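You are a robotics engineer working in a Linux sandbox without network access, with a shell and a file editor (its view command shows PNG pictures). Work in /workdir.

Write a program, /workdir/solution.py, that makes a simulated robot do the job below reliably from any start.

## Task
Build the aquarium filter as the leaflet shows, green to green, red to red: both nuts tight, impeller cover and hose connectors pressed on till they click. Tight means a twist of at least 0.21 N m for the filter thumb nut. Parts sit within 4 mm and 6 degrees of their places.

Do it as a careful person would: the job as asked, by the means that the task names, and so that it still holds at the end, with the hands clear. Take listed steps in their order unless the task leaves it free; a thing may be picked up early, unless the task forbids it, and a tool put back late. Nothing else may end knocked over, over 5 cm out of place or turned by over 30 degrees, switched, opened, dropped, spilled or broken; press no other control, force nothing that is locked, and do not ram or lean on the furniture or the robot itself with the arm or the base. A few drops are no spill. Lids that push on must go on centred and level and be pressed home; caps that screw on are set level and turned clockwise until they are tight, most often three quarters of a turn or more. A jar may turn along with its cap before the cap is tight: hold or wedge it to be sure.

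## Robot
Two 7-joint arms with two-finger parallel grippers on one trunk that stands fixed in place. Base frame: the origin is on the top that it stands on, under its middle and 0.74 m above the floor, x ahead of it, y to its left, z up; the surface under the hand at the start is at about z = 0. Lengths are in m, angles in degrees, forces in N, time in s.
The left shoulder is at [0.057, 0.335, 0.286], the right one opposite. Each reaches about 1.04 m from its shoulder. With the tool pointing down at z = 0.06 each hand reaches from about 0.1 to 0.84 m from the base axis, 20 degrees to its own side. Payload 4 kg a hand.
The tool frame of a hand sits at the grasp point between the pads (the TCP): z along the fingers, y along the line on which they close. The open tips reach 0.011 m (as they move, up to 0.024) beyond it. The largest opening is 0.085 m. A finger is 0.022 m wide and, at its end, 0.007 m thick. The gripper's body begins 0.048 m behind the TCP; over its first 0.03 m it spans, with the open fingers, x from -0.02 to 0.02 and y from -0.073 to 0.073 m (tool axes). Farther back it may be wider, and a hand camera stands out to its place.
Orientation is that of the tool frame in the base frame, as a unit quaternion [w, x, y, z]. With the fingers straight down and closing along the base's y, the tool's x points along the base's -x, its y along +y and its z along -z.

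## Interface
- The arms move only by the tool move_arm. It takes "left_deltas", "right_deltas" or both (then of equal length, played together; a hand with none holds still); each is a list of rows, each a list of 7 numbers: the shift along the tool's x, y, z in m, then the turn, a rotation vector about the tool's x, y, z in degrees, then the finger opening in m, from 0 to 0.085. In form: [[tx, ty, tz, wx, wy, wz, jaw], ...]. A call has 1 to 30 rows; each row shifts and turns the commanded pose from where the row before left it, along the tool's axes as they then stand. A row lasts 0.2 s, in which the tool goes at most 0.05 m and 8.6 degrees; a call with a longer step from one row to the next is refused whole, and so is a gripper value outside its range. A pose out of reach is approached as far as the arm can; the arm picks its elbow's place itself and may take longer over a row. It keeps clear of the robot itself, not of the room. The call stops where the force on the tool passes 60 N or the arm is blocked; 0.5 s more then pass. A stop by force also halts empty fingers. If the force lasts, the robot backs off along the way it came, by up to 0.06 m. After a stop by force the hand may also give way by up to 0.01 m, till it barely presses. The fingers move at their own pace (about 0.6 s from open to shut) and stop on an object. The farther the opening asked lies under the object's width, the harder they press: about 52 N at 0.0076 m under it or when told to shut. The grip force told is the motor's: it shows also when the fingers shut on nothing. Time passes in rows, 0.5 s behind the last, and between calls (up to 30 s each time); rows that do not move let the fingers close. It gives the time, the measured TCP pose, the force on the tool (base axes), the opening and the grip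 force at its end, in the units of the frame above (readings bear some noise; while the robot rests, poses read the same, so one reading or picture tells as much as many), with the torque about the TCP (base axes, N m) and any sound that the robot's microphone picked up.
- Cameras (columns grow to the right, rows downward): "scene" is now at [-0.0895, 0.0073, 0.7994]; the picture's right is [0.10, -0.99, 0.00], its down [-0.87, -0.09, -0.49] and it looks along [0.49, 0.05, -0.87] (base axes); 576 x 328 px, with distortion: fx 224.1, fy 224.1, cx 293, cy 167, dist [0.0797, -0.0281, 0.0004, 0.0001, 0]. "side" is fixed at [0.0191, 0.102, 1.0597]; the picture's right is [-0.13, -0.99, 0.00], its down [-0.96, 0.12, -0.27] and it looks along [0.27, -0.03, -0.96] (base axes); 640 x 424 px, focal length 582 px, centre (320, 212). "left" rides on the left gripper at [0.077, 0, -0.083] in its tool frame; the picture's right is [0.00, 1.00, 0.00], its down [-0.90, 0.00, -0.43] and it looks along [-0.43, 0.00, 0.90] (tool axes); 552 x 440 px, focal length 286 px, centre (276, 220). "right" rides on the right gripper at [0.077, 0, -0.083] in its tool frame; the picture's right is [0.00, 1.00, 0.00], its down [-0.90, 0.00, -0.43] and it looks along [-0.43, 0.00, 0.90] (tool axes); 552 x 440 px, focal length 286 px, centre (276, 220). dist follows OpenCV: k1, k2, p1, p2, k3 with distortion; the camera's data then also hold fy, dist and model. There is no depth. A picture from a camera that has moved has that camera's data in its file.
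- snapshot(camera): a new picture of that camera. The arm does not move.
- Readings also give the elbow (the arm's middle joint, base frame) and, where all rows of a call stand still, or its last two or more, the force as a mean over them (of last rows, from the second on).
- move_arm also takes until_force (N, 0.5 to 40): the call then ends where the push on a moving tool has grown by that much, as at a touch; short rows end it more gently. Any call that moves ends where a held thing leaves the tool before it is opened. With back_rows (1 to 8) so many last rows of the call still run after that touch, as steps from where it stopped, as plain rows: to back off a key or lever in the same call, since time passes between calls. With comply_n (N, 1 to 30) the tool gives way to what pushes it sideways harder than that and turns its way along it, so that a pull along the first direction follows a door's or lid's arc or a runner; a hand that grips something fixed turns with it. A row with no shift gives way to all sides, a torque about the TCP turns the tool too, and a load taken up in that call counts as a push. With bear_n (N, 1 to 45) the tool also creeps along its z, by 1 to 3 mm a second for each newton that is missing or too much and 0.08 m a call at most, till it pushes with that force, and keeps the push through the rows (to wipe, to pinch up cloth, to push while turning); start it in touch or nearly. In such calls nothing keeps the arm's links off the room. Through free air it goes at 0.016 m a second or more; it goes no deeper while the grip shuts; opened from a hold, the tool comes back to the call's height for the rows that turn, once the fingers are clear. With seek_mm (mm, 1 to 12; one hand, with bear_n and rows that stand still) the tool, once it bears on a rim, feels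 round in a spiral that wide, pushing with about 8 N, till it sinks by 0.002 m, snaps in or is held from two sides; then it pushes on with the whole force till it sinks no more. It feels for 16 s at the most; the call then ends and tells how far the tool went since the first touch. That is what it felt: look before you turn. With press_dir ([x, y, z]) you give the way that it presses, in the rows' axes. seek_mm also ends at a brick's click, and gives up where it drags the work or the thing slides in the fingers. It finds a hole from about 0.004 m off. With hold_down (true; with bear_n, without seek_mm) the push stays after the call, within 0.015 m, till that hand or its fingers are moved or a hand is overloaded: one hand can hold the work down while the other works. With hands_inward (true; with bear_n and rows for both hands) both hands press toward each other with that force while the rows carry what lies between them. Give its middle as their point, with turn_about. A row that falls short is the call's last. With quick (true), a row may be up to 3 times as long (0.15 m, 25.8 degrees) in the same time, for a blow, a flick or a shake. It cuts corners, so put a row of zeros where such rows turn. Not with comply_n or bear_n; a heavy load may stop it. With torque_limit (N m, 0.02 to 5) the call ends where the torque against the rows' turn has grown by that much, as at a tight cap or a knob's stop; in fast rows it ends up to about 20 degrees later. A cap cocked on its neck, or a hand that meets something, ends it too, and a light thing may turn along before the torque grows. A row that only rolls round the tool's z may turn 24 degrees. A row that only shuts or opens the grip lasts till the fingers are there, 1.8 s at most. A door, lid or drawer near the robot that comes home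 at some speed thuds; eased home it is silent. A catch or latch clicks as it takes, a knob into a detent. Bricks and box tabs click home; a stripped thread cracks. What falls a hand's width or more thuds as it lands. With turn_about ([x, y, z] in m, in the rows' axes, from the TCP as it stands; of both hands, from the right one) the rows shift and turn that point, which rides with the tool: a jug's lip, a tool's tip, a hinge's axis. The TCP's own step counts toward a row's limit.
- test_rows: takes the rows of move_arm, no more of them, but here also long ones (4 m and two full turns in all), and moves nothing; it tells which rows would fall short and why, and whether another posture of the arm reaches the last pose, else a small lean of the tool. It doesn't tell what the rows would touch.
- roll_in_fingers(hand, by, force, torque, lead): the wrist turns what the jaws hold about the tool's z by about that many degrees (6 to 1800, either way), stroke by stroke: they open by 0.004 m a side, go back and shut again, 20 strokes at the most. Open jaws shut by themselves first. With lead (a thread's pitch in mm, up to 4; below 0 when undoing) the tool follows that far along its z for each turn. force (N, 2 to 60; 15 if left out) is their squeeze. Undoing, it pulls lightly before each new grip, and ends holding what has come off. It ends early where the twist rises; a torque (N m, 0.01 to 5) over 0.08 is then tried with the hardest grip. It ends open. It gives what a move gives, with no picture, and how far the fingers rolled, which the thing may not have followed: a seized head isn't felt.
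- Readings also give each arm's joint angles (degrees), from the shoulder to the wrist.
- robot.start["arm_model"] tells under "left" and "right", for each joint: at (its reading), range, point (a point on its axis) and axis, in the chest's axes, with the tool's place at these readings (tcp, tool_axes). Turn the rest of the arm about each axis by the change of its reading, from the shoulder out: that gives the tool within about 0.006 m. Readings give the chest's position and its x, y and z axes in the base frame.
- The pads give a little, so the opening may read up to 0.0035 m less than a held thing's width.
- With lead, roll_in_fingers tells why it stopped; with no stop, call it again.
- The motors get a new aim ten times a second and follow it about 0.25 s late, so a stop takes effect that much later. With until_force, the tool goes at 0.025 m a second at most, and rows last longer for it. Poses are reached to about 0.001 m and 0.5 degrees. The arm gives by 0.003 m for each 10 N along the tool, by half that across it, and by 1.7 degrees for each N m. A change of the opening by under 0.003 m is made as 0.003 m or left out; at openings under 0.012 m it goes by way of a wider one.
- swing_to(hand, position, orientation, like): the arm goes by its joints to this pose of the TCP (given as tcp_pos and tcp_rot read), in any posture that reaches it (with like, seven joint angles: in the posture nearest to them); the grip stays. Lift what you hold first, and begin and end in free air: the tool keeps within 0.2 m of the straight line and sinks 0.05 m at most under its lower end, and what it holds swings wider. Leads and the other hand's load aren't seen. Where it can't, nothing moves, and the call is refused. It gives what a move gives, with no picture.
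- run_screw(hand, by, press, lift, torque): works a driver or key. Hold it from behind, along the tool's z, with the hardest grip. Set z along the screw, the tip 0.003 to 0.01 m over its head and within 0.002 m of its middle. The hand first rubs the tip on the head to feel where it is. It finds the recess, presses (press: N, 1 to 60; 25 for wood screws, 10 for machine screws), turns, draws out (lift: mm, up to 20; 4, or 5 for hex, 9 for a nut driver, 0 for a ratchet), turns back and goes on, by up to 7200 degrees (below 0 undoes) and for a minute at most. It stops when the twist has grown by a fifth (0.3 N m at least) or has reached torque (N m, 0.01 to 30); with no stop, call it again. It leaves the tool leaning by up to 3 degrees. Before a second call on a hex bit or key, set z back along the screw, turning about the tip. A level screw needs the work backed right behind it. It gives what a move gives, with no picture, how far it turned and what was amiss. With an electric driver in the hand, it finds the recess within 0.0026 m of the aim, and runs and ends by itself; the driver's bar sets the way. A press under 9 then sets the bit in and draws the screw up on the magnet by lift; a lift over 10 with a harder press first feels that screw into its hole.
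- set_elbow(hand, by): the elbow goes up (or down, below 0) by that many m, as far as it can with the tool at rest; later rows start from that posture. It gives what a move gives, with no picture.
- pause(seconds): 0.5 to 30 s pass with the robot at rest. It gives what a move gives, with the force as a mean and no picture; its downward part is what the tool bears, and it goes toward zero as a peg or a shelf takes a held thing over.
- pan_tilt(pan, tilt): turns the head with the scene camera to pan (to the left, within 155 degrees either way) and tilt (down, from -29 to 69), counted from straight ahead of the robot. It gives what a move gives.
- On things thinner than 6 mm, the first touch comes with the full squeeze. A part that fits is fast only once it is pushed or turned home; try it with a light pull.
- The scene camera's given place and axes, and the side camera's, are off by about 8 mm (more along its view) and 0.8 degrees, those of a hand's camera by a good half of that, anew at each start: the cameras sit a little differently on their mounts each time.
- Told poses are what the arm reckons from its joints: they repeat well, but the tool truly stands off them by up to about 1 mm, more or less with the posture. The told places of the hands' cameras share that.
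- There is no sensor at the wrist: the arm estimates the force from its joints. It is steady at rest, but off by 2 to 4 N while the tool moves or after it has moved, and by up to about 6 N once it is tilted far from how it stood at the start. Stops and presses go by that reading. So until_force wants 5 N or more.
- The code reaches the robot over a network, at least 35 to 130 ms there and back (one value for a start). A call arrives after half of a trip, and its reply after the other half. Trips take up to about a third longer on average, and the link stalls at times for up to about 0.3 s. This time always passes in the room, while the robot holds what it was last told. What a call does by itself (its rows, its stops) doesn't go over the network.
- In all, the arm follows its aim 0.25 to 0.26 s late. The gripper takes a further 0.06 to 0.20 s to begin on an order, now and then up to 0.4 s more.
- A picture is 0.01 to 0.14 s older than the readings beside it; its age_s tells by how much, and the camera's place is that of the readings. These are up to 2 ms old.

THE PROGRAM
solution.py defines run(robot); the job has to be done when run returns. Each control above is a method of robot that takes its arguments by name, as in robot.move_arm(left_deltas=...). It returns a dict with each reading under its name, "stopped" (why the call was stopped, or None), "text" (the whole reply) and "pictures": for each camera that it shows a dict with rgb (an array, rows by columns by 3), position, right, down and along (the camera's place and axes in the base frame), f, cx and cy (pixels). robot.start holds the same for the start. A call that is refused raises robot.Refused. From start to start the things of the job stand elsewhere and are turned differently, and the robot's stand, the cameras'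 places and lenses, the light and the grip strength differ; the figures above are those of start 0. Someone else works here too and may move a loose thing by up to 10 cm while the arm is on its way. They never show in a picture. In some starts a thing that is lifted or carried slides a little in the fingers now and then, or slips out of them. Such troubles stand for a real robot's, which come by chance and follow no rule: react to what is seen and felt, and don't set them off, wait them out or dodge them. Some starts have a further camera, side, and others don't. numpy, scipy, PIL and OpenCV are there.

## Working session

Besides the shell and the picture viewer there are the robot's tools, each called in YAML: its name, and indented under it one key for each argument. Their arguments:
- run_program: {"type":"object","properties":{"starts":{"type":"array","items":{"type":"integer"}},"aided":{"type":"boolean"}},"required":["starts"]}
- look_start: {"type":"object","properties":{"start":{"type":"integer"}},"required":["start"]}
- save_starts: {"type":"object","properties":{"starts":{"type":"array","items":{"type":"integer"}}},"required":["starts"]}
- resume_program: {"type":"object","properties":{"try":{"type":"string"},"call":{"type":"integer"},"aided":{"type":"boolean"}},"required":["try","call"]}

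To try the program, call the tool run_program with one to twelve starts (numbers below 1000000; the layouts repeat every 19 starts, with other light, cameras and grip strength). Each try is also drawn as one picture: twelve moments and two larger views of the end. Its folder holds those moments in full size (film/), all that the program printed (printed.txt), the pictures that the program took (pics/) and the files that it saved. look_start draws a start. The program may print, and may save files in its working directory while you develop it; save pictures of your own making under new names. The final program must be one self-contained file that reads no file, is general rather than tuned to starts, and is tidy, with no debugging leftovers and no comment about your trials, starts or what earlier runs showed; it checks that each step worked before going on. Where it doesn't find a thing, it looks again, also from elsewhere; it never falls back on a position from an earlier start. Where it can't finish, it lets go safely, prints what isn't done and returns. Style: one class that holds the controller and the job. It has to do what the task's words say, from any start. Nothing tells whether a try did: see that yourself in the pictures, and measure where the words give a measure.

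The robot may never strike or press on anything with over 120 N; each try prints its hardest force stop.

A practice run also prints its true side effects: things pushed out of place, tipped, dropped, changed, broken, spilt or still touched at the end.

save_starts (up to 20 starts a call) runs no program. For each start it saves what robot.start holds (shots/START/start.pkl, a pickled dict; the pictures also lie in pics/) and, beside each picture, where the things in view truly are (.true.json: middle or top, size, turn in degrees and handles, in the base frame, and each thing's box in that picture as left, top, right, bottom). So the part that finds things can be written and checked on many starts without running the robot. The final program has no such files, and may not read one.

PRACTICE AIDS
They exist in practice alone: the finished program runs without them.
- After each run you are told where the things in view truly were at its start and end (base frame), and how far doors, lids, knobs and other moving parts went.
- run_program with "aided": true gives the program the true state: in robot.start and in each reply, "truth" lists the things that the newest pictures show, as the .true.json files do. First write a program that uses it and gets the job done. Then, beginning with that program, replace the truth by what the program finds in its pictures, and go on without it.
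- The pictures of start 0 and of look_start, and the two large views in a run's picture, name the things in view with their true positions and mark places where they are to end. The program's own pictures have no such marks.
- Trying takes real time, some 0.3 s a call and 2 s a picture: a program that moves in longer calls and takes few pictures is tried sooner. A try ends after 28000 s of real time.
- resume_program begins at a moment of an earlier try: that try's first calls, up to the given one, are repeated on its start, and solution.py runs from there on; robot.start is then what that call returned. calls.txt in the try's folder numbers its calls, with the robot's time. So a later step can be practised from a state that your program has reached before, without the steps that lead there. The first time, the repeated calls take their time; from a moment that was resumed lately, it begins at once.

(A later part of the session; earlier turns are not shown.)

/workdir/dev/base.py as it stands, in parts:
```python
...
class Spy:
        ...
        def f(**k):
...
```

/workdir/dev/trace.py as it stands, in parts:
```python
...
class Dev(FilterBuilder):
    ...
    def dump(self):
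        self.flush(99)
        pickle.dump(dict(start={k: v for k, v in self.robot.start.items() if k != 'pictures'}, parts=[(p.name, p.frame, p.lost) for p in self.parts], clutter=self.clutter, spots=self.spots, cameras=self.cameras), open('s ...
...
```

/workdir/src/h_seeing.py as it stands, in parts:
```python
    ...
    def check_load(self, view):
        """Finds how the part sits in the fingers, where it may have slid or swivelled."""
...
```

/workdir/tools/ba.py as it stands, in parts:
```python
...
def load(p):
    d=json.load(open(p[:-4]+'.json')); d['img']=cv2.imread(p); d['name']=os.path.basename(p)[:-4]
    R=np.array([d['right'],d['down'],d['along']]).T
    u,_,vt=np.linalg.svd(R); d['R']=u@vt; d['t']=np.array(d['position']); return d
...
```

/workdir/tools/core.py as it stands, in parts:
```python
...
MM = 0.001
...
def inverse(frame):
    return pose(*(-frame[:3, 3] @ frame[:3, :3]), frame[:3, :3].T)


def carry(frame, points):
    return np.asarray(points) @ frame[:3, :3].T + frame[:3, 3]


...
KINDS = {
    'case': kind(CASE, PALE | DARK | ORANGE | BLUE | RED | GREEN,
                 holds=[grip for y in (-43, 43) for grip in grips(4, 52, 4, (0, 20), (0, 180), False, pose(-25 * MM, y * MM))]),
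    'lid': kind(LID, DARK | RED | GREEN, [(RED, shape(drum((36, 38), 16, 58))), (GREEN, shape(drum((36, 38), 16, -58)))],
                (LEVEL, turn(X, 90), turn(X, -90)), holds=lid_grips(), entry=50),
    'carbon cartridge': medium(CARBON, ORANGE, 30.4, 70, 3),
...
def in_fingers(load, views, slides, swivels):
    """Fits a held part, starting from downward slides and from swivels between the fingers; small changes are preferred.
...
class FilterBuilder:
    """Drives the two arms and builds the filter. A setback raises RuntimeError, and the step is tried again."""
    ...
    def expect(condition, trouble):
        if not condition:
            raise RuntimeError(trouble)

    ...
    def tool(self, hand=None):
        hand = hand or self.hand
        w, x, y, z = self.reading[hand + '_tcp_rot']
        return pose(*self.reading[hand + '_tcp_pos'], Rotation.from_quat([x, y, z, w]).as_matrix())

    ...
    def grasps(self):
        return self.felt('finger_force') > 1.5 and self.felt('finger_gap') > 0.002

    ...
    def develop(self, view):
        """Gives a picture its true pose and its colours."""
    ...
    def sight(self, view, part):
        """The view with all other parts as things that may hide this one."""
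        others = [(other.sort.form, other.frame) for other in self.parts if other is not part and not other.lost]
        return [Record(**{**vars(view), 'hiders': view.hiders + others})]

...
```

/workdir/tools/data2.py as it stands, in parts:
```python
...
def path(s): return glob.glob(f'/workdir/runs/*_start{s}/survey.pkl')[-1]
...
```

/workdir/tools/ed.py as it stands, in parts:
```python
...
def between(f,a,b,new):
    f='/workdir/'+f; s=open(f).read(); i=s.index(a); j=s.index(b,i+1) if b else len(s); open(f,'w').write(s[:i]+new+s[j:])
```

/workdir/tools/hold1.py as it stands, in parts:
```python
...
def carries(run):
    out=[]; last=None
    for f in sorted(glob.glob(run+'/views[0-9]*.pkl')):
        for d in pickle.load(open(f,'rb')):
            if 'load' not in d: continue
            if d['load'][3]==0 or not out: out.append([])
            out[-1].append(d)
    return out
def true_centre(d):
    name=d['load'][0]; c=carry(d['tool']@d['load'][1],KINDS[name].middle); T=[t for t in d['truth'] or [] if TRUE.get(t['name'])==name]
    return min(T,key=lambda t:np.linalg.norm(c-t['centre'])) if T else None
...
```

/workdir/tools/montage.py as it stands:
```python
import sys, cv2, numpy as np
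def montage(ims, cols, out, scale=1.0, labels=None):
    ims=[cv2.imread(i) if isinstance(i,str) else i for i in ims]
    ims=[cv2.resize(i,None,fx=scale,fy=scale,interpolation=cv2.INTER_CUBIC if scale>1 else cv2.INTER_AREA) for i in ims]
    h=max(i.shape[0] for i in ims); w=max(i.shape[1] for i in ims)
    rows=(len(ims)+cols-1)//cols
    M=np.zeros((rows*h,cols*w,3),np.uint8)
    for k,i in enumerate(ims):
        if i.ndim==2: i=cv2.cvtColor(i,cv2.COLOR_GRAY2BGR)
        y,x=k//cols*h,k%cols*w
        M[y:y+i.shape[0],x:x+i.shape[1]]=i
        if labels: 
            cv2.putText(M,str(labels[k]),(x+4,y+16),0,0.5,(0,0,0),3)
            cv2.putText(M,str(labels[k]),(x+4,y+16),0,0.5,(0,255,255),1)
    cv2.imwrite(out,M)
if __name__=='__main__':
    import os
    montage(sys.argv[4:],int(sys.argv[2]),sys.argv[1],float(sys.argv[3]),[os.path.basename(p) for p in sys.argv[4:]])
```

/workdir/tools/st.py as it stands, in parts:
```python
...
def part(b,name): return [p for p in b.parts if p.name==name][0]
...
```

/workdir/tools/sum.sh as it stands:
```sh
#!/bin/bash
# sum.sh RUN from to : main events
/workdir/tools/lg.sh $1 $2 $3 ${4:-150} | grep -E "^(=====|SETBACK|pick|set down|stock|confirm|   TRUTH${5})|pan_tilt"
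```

View /workdir/view/a.png

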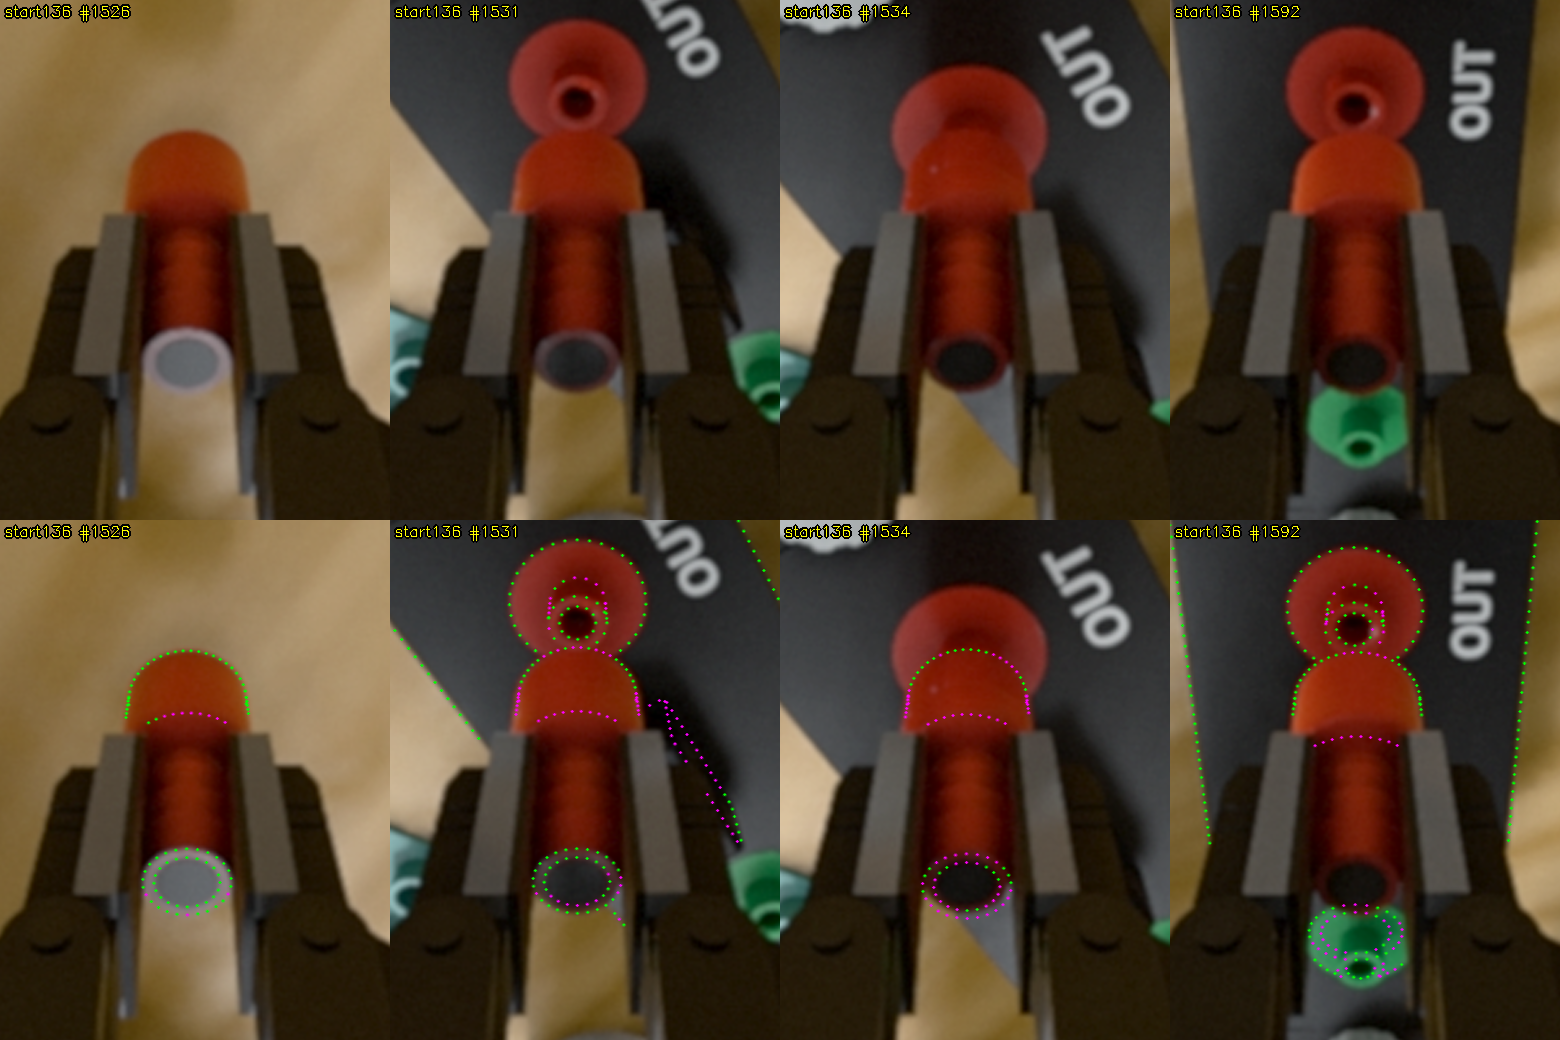

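```bash
cd /workdir/tools && cat hold2.py && cat lib.py | head -40 && cat ed.py && du -sh ../runs | tail -1; df -h /workdir | tail -1
```

```text
# replays the in-hand checks of recorded carries with the current code
from hold1 import *
res={}
for run in sorted(sum([glob.glob('/workdir/runs/%s*'%a) for a in sys.argv[1:]],[])):
    st=pickle.load(open(run+'/state.pkl','rb')); b=FilterBuilder(Record(start=st['start'])); b.cameras=st['cameras']; b.grasps=lambda:True
    for C in carries(run):
        name,hold,grip,_=C[0]['load']; part=Record(name=name,sort=KINDS[name],frame=None,lost=False); b.load=Record(part=part,hold=hold,grip=grip,score=0,hand=C[0]['hand']); txt=''; bad=False
        for d in C:
            t=true_centre(d)
            if 'held' not in d or not t: continue
            v=Record(**d); v.image=cv2.imdecode(v.image,1).astype(np.float32); b.parts=[part]+[Record(name=n,sort=KINDS[n],frame=f,lost=False) for n,f in v.others]; b.develop(v)
            try: b.check_load(v)
            except RuntimeError as e: txt+=' ASKEW'
            e,e0=[(carry(f,part.sort.middle)-t['centre'])@v.tool[:3,:3]/MM for f in (part.frame,d['held'])]; bad|=np.abs(e).max()>2.7
            txt+=' #%d(%.1f %.1f %.1f|%.2f was %.1f %.1f)'%(v.n,*e,b.load.score,e0[0],e0[2])
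            if d is not C[0]: res.setdefault((name[-9:],bool(grip.fits)),[]).append([e[0],e[2],e0[0],e0[2]])
        if bad: print(run[-8:],name,grip.lean,txt,flush=True)
for k,v in sorted(res.items()): print(k,len(v),'mean',np.mean(v,0).round(1),'sd',np.std(v,0).round(1))
import glob,os,sys,pickle,json
sys.path.insert(0,'/workdir/tools')
from montage import montage
SRC=''.join(open(f).read() for f in sorted(glob.glob('/workdir/src/[a-y]_*.py')))
if open('/workdir/tools/core.py').read()!=SRC: open('/workdir/tools/core.%d'%os.getpid(),'w').write(SRC); os.rename('/workdir/tools/core.%d'%os.getpid(),'/workdir/tools/core.py')
from core import *
import core
def draw(view,items,scale=2,crop=None,gain=1.3,hiders=True):
    im=np.clip(view.image[...,::-1],0,255)/255.; im=(255*im**(1/gain)).astype(np.uint8)
    pts=[]
    for form,frame in items:
        p=probe(form,frame,view,view.hiders if hiders else [],2)
        if p is not None: pts.append((p.pixels,(p.weight*(np.abs(p.offset)<0.8)).max(1)))
    x0,y0,x1,y1=0,0,im.shape[1],im.shape[0]
    if crop and pts:
        a=np.concatenate([p for p,_ in pts]); c=(a.min(0)+a.max(0))/2; h=max(a.max(0)-a.min(0))/2+12
        x0,y0=c-h; scale=crop/(2*h); size=(crop,crop)
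    else: size=(int(x1*scale),int(y1*scale))
    im=cv2.warpAffine(im,np.array([[scale,0,-x0*scale],[0,scale,-y0*scale]]),size,flags=cv2.INTER_CUBIC)
    for p,w in pts:
        for q,k in zip(p,w): cv2.circle(im,tuple(np.rint((q-[x0,y0])*scale*16).astype(int)),16,(0,255,0) if k>0.4 else (255,0,255),-1,cv2.LINE_AA,4)
    return im
def sub(f,a,b,n=1):
    f='/workdir/'+f; s=open(f).read(); assert s.count(a)>=1,(f,a); open(f,'w').write(s.replace(a,b) if n==0 else s.replace(a,b,n))
def between(f,a,b,new):
    f='/workdir/'+f; s=open(f).read(); i=s.index(a); j=s.index(b,i+1) if b else len(s); open(f,'w').write(s[:i]+new+s[j:])
4.5G	../runs
/dev/vda        252G  6.4G   75G   8% /
```

```bash
cd /workdir/tools && cat hold1.py && cat > hold3.py <<'E'
# all in-hand views: fit near the hold of the first check vs wide search; prints the evidence
from hold1 import *
out=[]
for run in sorted(sum([glob.glob('/workdir/runs/%s*'%a) for a in sys.argv[2:]],[])):
    st=pickle.load(open(run+'/state.pkl','rb')); b=FilterBuilder(Record(start=st['start'])); b.cameras=st['cameras']; b.grasps=lambda:True
    for C in carries(run):
        name,hold,grip,_=C[0]['load']; part=Record(name=name,sort=KINDS[name],frame=None,lost=False); L=b.load=Record(part=part,hold=hold,grip=grip,score=0,hand=C[0]['hand'])
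        for i,d in enumerate(C):
            t=true_centre(d)
            if 'held' not in d or not t: continue
            v=Record(**d); v.image=cv2.imdecode(v.image,1).astype(np.float32); b.parts=[part]+[Record(name=n,sort=KINDS[n],frame=f,lost=False) for n,f in v.others]; b.develop(v)
            s=b.sight(v,part); E=lambda f:(carry(f,part.sort.middle)-t['centre'])@v.tool[:3,:3]/MM
            a=in_fingers(L,s,[0],[0]); w=in_fingers(L,s,(-0.006,0,0.006,0.012),range(-32,33,8)) if a.score<max(0.55,L.score-0.08) else a
            out.append(dict(run=run[-12:],n=v.n,i=i,name=name,fits=grip.fits,lean=grip.lean,prev=L.score,e0=E(v.tool@L.hold),tilt=t['tilt'],
               **{k+x:y for k,f in (('a',a),('w',w)) for x,y in dict(e=E(f.frame),s=f.score,f=f.fill,w=f.worth,sl=f.slide/MM,sw=f.swivel).items()}))
            if i==0 or np.linalg.norm(E(w.frame))<np.linalg.norm(out[-1]['e0'])-1.5: L.hold,L.score=inverse(v.tool)@w.frame,w.score
pickle.dump(out,open(sys.argv[1],'wb'))
E
export OMP_NUM_THREADS=1; (timeout 560 python3 hold3.py /tmp/h3a.pkl 028 027_start12 &  timeout 560 python3 hold3.py /tmp/h3b.pkl 026 027_start11; wait); ls -la /tmp/h3*
```

```text
# true pose of held parts in the tool frame over successive checks; caches the load views
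from lib import *
import show
_src=open('/workdir/dev/base.py').read(); exec(_src[_src.index('def fmt('):_src.index('class Spy')])
def carries(run):
    out=[]; last=None
    for f in sorted(glob.glob(run+'/views[0-9]*.pkl')):
        for d in pickle.load(open(f,'rb')):
            if 'load' not in d: continue
            if d['load'][3]==0 or not out: out.append([])
            out[-1].append(d)
    return out
def true_centre(d):
    name=d['load'][0]; c=carry(d['tool']@d['load'][1],KINDS[name].middle); T=[t for t in d['truth'] or [] if TRUE.get(t['name'])==name]
    return min(T,key=lambda t:np.linalg.norm(c-t['centre'])) if T else None
if __name__=='__main__':
  first={}
  for run in sorted(glob.glob('/workdir/runs/01[78]*')+glob.glob('/workdir/runs/02[12]*')):
    for C in carries(run):
        name,hold=C[0]['load'][:2]; nominal=carry(hold,KINDS[name].middle); rows=[]
        for d in C:
            t=true_centre(d)
            if t and 'held' in d: rows.append((d['n'],(carry(inverse(d['tool']),t['centre'])-nominal)/MM,t['tilt'],(carry(inverse(d['tool'])@d['held'],KINDS[name].middle)-nominal)/MM))
        if not rows: continue
        first.setdefault((name,C[0]['load'][2].fits),[]).append(np.r_[rows[0][1],rows[-1][3]-rows[-1][1]])
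        if max(np.abs(r[1]).max() for r in rows)>3.2: print(run[-8:],name,'lean',C[0]['load'][2].lean,' '.join('#%d(%.1f %.1f %.1f|%d)'%(r[0],*r[1],r[2]) for r in rows))
  for k,v in sorted(first.items()):
    v=np.array(v); print(k,len(v),'true-nominal',np.median(v,0)[:3].round(1),(1.48*np.median(abs(v-np.median(v,0)),0))[:3].round(1),' fit-true',np.median(v,0)[3:].round(1),(1.48*np.median(abs(v-np.median(v,0)),0))[3:].round(1))
-rw-r--r-- 1 agent agent 137113 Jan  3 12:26 /tmp/h3a.pkl
-rw-r--r-- 1 agent agent 163916 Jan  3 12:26 /tmp/h3b.pkl
```

```bash
cd /workdir/tools && python3 - <<'E'
import pickle,numpy as np
np.set_printoptions(precision=1,suppress=True)
D=pickle.load(open('/tmp/h3a.pkl','rb'))+pickle.load(open('/tmp/h3b.pkl','rb'))
print(len(D))
for n in sorted({d['name'] for d in D}):
    S=[d for d in D if d['name']==n]; L=[d for d in S if d['i']>0]
    print(n,len(S),'score min/5%/med',np.round(np.percentile([d['ws'] for d in S],[0,5,50]),2).tolist(),'fill',np.round(np.percentile([d['wf'] for d in S],[0,5,50]),2).tolist(),'rms keep',np.sqrt(np.mean([d['e0']**2 for d in L],0)),'near',np.sqrt(np.mean([d['ae']**2 for d in L],0)),'wide',np.sqrt(np.mean([d['we']**2 for d in L],0)))
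for d in D:
    if max(np.abs(d[k]).max() for k in ('e0','ae','we'))>2.9 or d['ws']<0.4: print(d['run'],d['n'],d['i'],d['name'][:6],d['lean'],'t%d'%d['tilt'],'prev %.2f'%d['prev'],d['e0'],'| near %.2f w%.2f'%(d['as'],d['aw']),d['ae'],'| wide %.2f w%.2f f%.2f sl%.1f sw%.0f'%(d['ws'],d['ww'],d['wf'],d['wsl'],d['wsw']),d['we'])
E
```

```text
719
black foam 57 score min/5%/med [0.4, 0.55, 0.62] fill [0.92, 0.94, 0.99] rms keep [1.2 0.6 2.2] near [1.6 0.6 2.4] wide [1.1 0.6 1.6]
blue foam 53 score min/5%/med [0.42, 0.47, 0.67] fill [0.91, 0.92, 0.95] rms keep [1.2 0.6 1.7] near [1.  0.6 1. ] wide [1.  0.6 1.6]
carbon cartridge 51 score min/5%/med [0.63, 0.66, 0.8] fill [0.43, 0.48, 0.64] rms keep [0.8 0.5 0.9] near [0.7 0.4 0.9] wide [0.7 0.4 0.9]
cover 70 score min/5%/med [0.56, 0.61, 0.72] fill [0.94, 0.98, 0.99] rms keep [0.8 0.5 1. ] near [0.8 0.5 1. ] wide [0.8 0.5 1. ]
green connector 74 score min/5%/med [0.53, 0.58, 0.7] fill [0.35, 0.45, 0.64] rms keep [0.9 0.4 1. ] near [0.9 0.4 1. ] wide [0.9 0.4 1. ]
grid 99 score min/5%/med [0.5, 0.78, 0.87] fill [0.66, 0.73, 0.9] rms keep [3.2 0.7 2.9] near [3.4 0.7 2.9] wide [3.4 0.7 2.9]
impeller 60 score min/5%/med [0.5, 0.61, 0.76] fill [0.51, 0.57, 0.85] rms keep [0.6 0.4 0.7] near [0.6 0.5 0.7] wide [0.6 0.5 0.7]
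lid 44 score min/5%/med [0.59, 0.6, 0.68] fill [0.63, 0.66, 0.77] rms keep [0.5 0.6 0.5] near [0.5 0.6 0.5] wide [0.5 0.6 0.5]
nut 97 score min/5%/med [0.44, 0.49, 0.58] fill [0.96, 0.98, 0.99] rms keep [0.6 0.5 0.7] near [0.6 0.5 0.6] wide [0.6 0.5 0.6]
red connector 114 score min/5%/med [0.31, 0.34, 0.62] fill [0.34, 0.55, 0.81] rms keep [0.7 0.5 1. ] near [0.8 0.5 1.1] wide [0.8 0.5 1.4]
027_start120 263 0 black  0 t0 prev 0.00 [-0.4 -0.7 -3.3] | near 0.64 w0.89 [-0.8 -0.8  0.5] | wide 0.64 w0.89 f0.96 sl3.9 sw-0 [-0.8 -0.8  0.5]
027_start121 237 0 blue f 0 t0 prev 0.00 [-0.9 -0.5 -3.2] | near 0.64 w0.94 [-1.3 -0.5  0.6] | wide 0.64 w0.94 f0.94 sl3.8 sw-0 [-1.3 -0.5  0.6]
027_start121 470 1 red co 0 t0 prev 0.60 [-1.5 -0.1  0.9] | near 0.39 w0.64 [-1.4 -0.   1.1] | wide 0.40 w0.64 f0.92 sl0.3 sw2 [-1.3 -0.   1.2]
027_start121 473 2 red co 0 t1 prev 0.60 [-1.1 -0.4  0.3] | near 0.33 w0.54 [-0.9 -0.3  0.5] | wide 0.34 w0.55 f0.93 sl0.2 sw1 [-0.9 -0.3  0.5]
027_start121 532 1 red co 0 t1 prev 0.62 [-0.2 -0.2 -0.9] | near 0.35 w0.59 [ 0.  -0.1 -0.4] | wide 0.38 w0.62 f0.89 sl-0.6 sw2 [ 0.1 -0.2 -1.6]
027_start121 535 2 red co 0 t3 prev 0.62 [ 0.   0.2 -0.8] | near 0.29 w0.50 [ 0.1  0.2 -0.4] | wide 0.34 w0.54 f0.86 sl-0.7 sw2 [ 0.2  0.3 -1.5]
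027_start122 309 1 blue f 0 t0 prev 0.75 [-0.3 -0.2 -3.2] | near 0.73 w1.03 [-0.2 -0.2  0.5] | wide 0.73 w1.03 f0.93 sl3.7 sw0 [-0.2 -0.2  0.5]
027_start122 370 1 black  15 t0 prev 0.72 [ 0.5 -0.9 -3.1] | near 0.63 w0.80 [-0.1 -0.8  1.6] | wide 0.65 w0.82 f0.99 sl4.8 sw1 [-0.2 -0.8  1.7]
027_start122 373 2 black  15 t1 prev 0.72 [ 0.3 -0.8 -3.4] | near 0.57 w0.72 [-0.1 -0.4  1.1] | wide 0.58 w0.73 f0.99 sl4.5 sw1 [-0.2 -0.5  1.2]
027_start128 363 0 black  0 t0 prev 0.00 [-0.3 -0.1 -3.2] | near 0.52 w0.69 [-0.7  0.   0.4] | wide 0.54 w0.70 f0.99 sl3.7 sw-0 [-0.7  0.   0.5]
028_start134 413 1 grid 15 t0 prev 0.93 [-1.  -0.4 -3.8] | near 0.88 w0.99 [-0.  -0.3 -0.5] | wide 0.88 w0.99 f0.87 sl3.5 sw0 [-0.  -0.3 -0.5]
028_start134 688 0 blue f 0 t0 prev 0.00 [ 0.1  0.3 -4.3] | near 0.56 w0.78 [-0.8  0.2  3.6] | wide 0.56 w0.78 f0.99 sl7.9 sw-2 [-0.8  0.2  3.6]
028_start134 720 0 blue f 0 t0 prev 0.00 [-0.9 -0.1 -4.6] | near 0.66 w0.97 [-1.   0.   0.5] | wide 0.66 w0.97 f0.98 sl5.2 sw0 [-1.   0.   0.5]
028_start134 754 0 black  15 t0 prev 0.00 [-0.6 -0.3 -3.5] | near 0.61 w0.83 [-0.5  0.5 -0.2] | wide 0.61 w0.83 f0.96 sl3.2 sw-1 [-0.5  0.5 -0.2]
028_start134 848 0 black  60 t10 prev 0.00 [ 5.5 -0.1 12.2] | near 0.43 w0.48 [-1.  -1.7  0.9] | wide 0.73 w0.74 f0.99 sl-2.2 sw-21 [ 0.2 -0.4 -1.6]
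028_start134 858 1 black  60 t24 prev 0.73 [ 0.7 -0.  -4.1] | near 0.77 w0.88 [ 0.7  0.  -3.6] | wide 0.77 w0.88 f0.99 sl-1.0 sw3 [ 0.7  0.  -3.6]
028_start134 866 2 black  60 t13 prev 0.73 [ 3.6 -0.6  3.9] | near 0.61 w0.66 [ 2.3 -0.8 -3. ] | wide 0.62 w0.67 f0.98 sl-1.7 sw-9 [ 2.7 -0.7 -3.1]
028_start136 333 0 blue f 0 t0 prev 0.00 [-0.1  0.6 -2.3] | near 0.52 w0.69 [-1.2  0.7  5.7] | wide 0.46 w0.75 f0.94 sl2.7 sw-2 [-1.4  0.7  0.4]
028_start136 338 1 blue f 0 t0 prev 0.46 [-1.4 -0.3  0.3] | near 0.47 w0.77 [-1.6 -0.3  0.4] | wide 0.48 w0.76 f0.93 sl-3.5 sw1 [-1.3 -0.3 -3.2]
028_start136 363 1 blue f 30 t2 prev 0.61 [-2.  -1.2 -5.2] | near 0.53 w0.82 [ 0.9 -1.   0.8] | wide 0.53 w0.82 f0.97 sl6.7 sw-1 [ 0.9 -1.   0.8]
028_start136 431 0 grid 45 t108 prev 0.00 [-19.6  -2.4  13.4] | near 0.53 w0.56 [-11.1  -1.9   8.9] | wide 0.50 w0.56 f0.93 sl12.4 sw7 [-24.6  -3.3  20.4]
028_start136 443 1 grid 45 t85 prev 0.50 [-24.9  -3.9  21.5] | near 0.55 w0.68 [-26.   -3.6  22.4] | wide 0.55 w0.68 f0.93 sl1.2 sw-0 [-26.   -3.6  22.4]
028_start136 1063 0 blue f 30 t104 prev 0.00 [-2.3  0.8 -7.4] | near 0.55 w0.78 [-3.7  0.9 -5.1] | wide 0.56 w0.79 f0.93 sl4.4 sw3 [-3.8  0.8 -5.1]
028_start136 1068 1 blue f 30 t180 prev 0.56 [-3.9 -0.8 -5.1] | near 0.64 w0.93 [-0.8 -0.8 -0.7] | wide 0.64 w0.93 f0.91 sl5.3 sw0 [-0.8 -0.8 -0.7]
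028_start136 1118 0 black  15 t0 prev 0.00 [ 0.3  0.1 -4.5] | near 0.81 w1.05 [-0.7  0.1  1.3] | wide 0.81 w1.05 f0.99 sl5.9 sw1 [-0.7  0.1  1.3]
028_start136 1151 0 black  30 t90 prev 0.00 [-2.5  0.2 -5.9] | near 0.40 w0.54 [-3.7  0.2 -5.2] | wide 0.40 w0.54 f0.96 sl1.4 sw0 [-3.7  0.2 -5.2]
028_start136 1157 1 black  30 t6 prev 0.40 [-1.2 -0.5 -8.2] | near 0.51 w0.63 [ -7.   -0.5 -10.7] | wide 0.61 w0.76 f0.92 sl8.7 sw-7 [-0.9 -0.5  1.1]
028_start136 1534 2 red co 0 t1 prev 0.75 [-0.1  0.2  0.3] | near 0.32 w0.51 [0.  0.3 0.6] | wide 0.33 w0.51 f0.81 sl-1.0 sw2 [ 0.2  0.3 -0.8]
028_start136 1592 1 red co 0 t0 prev 0.58 [ 0.6 -0.1 -0.2] | near 0.35 w0.56 [ 0.8 -0.1 -0.2] | wide 0.48 w0.60 f0.67 sl-6.9 sw9 [ 1.8 -0.1 -7.2]
028_start136 1595 2 red co 0 t9 prev 0.58 [-0.1 -0.6  0.5] | near 0.31 w0.48 [ 0.6 -0.5  1.1] | wide 0.31 w0.47 f0.84 sl1.2 sw8 [ 1.  -0.5  1.6]
028_start136 1656 2 red co 0 t3 prev 0.52 [-0.2 -0.5 -0.3] | near 0.35 w0.49 [-0.  -0.5 -1.3] | wide 0.35 w0.49 f0.73 sl-1.0 sw2 [-0.  -0.4 -1.3]
028_start136 1717 2 red co 0 t2 prev 0.60 [ 0.2 -0.6  0.2] | near 0.32 w0.52 [ 0.5 -0.6 -0. ] | wide 0.32 w0.52 f0.88 sl-0.1 sw2 [ 0.4 -0.6  0.1]
028_start136 1775 1 red co 0 t0 prev 0.48 [ 0.1 -0.2  0.2] | near 0.40 w0.59 [ 0.6 -0.1 -0.8] | wide 0.40 w0.59 f0.74 sl-1.0 sw3 [ 0.6 -0.1 -0.8]
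028_start136 1778 2 red co 0 t3 prev 0.48 [-0.4 -0.3  0.2] | near 0.31 w0.44 [-0.1 -0.4 -0.9] | wide 0.31 w0.44 f0.69 sl-1.1 sw2 [-0.1 -0.4 -0.9]
026_start107 408 0 red co 40 t101 prev 0.00 [-0.1 -0.6 -3. ] | near 0.53 w0.76 [ 2.3 -0.7 -4.4] | wide 0.53 w0.76 f0.74 sl-2.7 sw-1 [ 2.3 -0.7 -4.4]
026_start107 413 1 red co 40 t1 prev 0.53 [ 2.6 -0.5 -4.2] | near 0.58 w0.85 [ 2.6 -0.4 -4.3] | wide 0.58 w0.85 f0.82 sl-0.0 sw-1 [ 2.6 -0.4 -4.3]
026_start107 486 0 red co 0 t3 prev 0.00 [-1.6 -0.5  3.2] | near 0.62 w0.79 [-1.5 -0.5  3.4] | wide 0.62 w0.79 f0.64 sl0.2 sw0 [-1.5 -0.5  3.4]
026_start109 196 0 grid 15 t2 prev 0.00 [-0.3  1.3  0.4] | near 0.84 w0.85 [0.3 1.1 3.3] | wide 0.84 w0.85 f0.66 sl2.9 sw-0 [0.3 1.1 3.3]
026_start109 320 0 black  0 t0 prev 0.00 [-1.6 -0.5 -3.1] | near 0.58 w0.74 [-2.2 -0.4  1.9] | wide 0.58 w0.74 f0.99 sl5.0 sw-1 [-2.2 -0.4  1.9]
026_start110 234 0 blue f 0 t0 prev 0.00 [-0.4 -0.1 -3.3] | near 0.64 w0.94 [-0.9 -0.1  0.1] | wide 0.64 w0.94 f0.95 sl3.4 sw-0 [-0.9 -0.1  0.1]
026_start112 240 1 blue f 0 t1 prev 0.42 [0.2 0.7 0.7] | near 0.50 w0.81 [0.2 0.8 1. ] | wide 0.44 w0.70 f0.94 sl-5.8 sw-1 [-0.5  0.7 -5.1]
026_start112 243 2 blue f 0 t1 prev 0.42 [-0.   0.9  0.2] | near 0.55 w0.86 [-0.1  0.8  0.5] | wide 0.48 w0.77 f0.97 sl-3.6 sw-1 [-0.8  0.9 -3.5]
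026_start112 424 0 red co 40 t101 prev 0.00 [-0.8  0.9 -2.2] | near 0.64 w0.88 [ 1.4  1.  -3.5] | wide 0.64 w0.88 f0.77 sl-2.3 sw-1 [ 1.4  1.  -3.5]
026_start117 246 0 blue f 0 t0 prev 0.00 [-0.3  0.1 -4.2] | near 0.68 w0.96 [-1.4  0.2  0.9] | wide 0.68 w0.96 f0.99 sl5.1 sw-2 [-1.4  0.2  0.9]
026_start117 276 0 black  15 t0 prev 0.00 [ 0.2  0.3 -4.5] | near 0.81 w0.99 [-1.   0.4  1.6] | wide 0.81 w0.99 f0.99 sl6.3 sw1 [-1.   0.4  1.6]
027_start119 271 0 black  0 t0 prev 0.00 [ 1.4  0.3 -3.7] | near 0.62 w0.86 [0.9 0.3 1.3] | wide 0.62 w0.86 f0.96 sl5.0 sw-1 [0.9 0.3 1.3]
```

```bash
cd /workdir && python3 - <<'E'
import sys; sys.path.insert(0,'/workdir/tools')
from ed import *
between('src/h_seeing.py','    def check_load',None,'''    def check_load(self, view):
        """Finds how the part sits in the fingers, where it may have slid or swivelled.

        Against a ground of its own colour it is faint; if it is then where it was, the hold stays as it is.
        """
        load, sights = self.load, self.sight(view, self.load.part)
        self.expect(self.grasps(), f'the {load.part.name} is out of the fingers')
        found = in_fingers(load, sights, [0], [0])
        if found.score < max(0.55, load.score - 0.08):
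            other = in_fingers(load, sights, (-0.006, 0, 0.006, 0.012), range(-32, 33, 8))
            found = other if other.worth > found.worth + 0.05 else found
        if found.score > min(0.45, load.score) or found.fill < 0.6 or abs(found.slide) > 0.002 or abs(found.swivel) > 4:
            load.sure = found.score > 0.36
            self.expect(load.sure, f'the {load.part.name} is askew in the fingers')
            load.part.frame, load.hold, load.score = found.frame, inverse(view.tool) @ found.frame, found.score
''')
E
tools/sum.sh 028_start139 375 700 190 "|DROP|GIVEUP|LEFT" | head -70
```

```text
DROP grid #383 -> [273.0, 94.0, 222.0]
SETBACK #384 the held thing left the tool
   TRUTH #386 filter grid now [0.185, 0.107, 0.002] 70.0 90 was [0.233, 0.275, 0.05]
stock 3s grid [169.1 64.6 2.0 yaw 8.0 tilt 89.7]; nut [329.0 142.3 0.0 yaw -0.0 tilt 0.0];
SETBACK #399 no hand can take the grid
stock 1s
SETBACK #414 no hand can take the grid
stock 1s
SETBACK #429 no hand can take the grid
stock 1s
SETBACK #444 no hand can take the grid
stock 1s
SETBACK #459 no hand can take the grid
GIVEUP grid
LEFT {name: filter grid, centre: [0.185, 0.107, 0.002], size: [0.004, 0.08, 0.09], yaw: 70.0, tilt: 90, foot_top_z: [0.0, 0.004]}
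===== grid #460
stock 1s
pick grid right lean 15 fits cost 2.2 cpu 119
DROP grid #491 -> [249.0, 279.0, 175.0]
SETBACK #492 the held thing left the tool
   TRUTH #494 filter grid now [0.169, 0.252, 0.017] 55.0 109 was [0.185, 0.107, 0.002]
stock 1s grid [142.5 217.3 2.0 yaw -133.0 tilt 91.2];
SETBACK #507 no hand can take the grid
stock 1s
SETBACK #522 no hand can take the grid
stock 1s
SETBACK #537 no hand can take the grid
stock 0s
SETBACK #552 no hand can take the grid
stock 1s
SETBACK #567 no hand can take the grid
GIVEUP grid
LEFT {name: filter grid, centre: [0.169, 0.252, 0.017], size: [0.004, 0.08, 0.09], yaw: 55.0, tilt: 109, foot_top_z: [0.0, 0.033]}
LEFT {name: filter grid, centre: [0.185, 0.107, 0.002], size: [0.004, 0.08, 0.09], yaw: 70.0, tilt: 90, foot_top_z: [0.0, 0.004]}
===== carbon cartridge #568
stock 1s
pick carbon cartridge left lean 0 fits cost 1.9 cpu 133
DROP carbon cartridge #600 -> [172.0, -19.0, 174.0]
SETBACK #601 the held thing left the tool
   TRUTH #603 carbon cartridge now [0.151, -0.019, 0.045] 122.0 0 was [0.148, -0.015, 0.045]
stock 3s carbon cartridge [152.0 -19.2 0.0 yaw 122.2 tilt 0.0];
pick carbon cartridge left lean 0 fits cost 1.9 cpu 137
   TRUTH #642 carbon cartridge now [0.295, -0.04, 0.051] 83.0 0 was [0.151, -0.019, 0.045]
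confirm carbon cartridge  off [-0.2  0.1 -0.6] leeway 0.007 tilt 0.9 ERR 0.3 -0.4 -0.6 tilt 1/0
===== blue foam #646
pick blue foam left lean 0 fits cost 1.1 cpu 142
DROP blue foam #663 -> [395.0, 33.0, 199.0]
SETBACK #664 the held thing left the tool
   TRUTH #666 blue filter foam now [0.412, 0.045, 0.081] -61.0 0 was [0.397, 0.184, 0.045]
stock 2s blue foam LOST;
stock 3s blue foam LOST;
```

```bash
cd /workdir/tools && python3 show.py 028_start139 3 1.0 390 396 497 670 1053 1059 028_start134 448 454 028_start133 82
```

```text
(no output)
```

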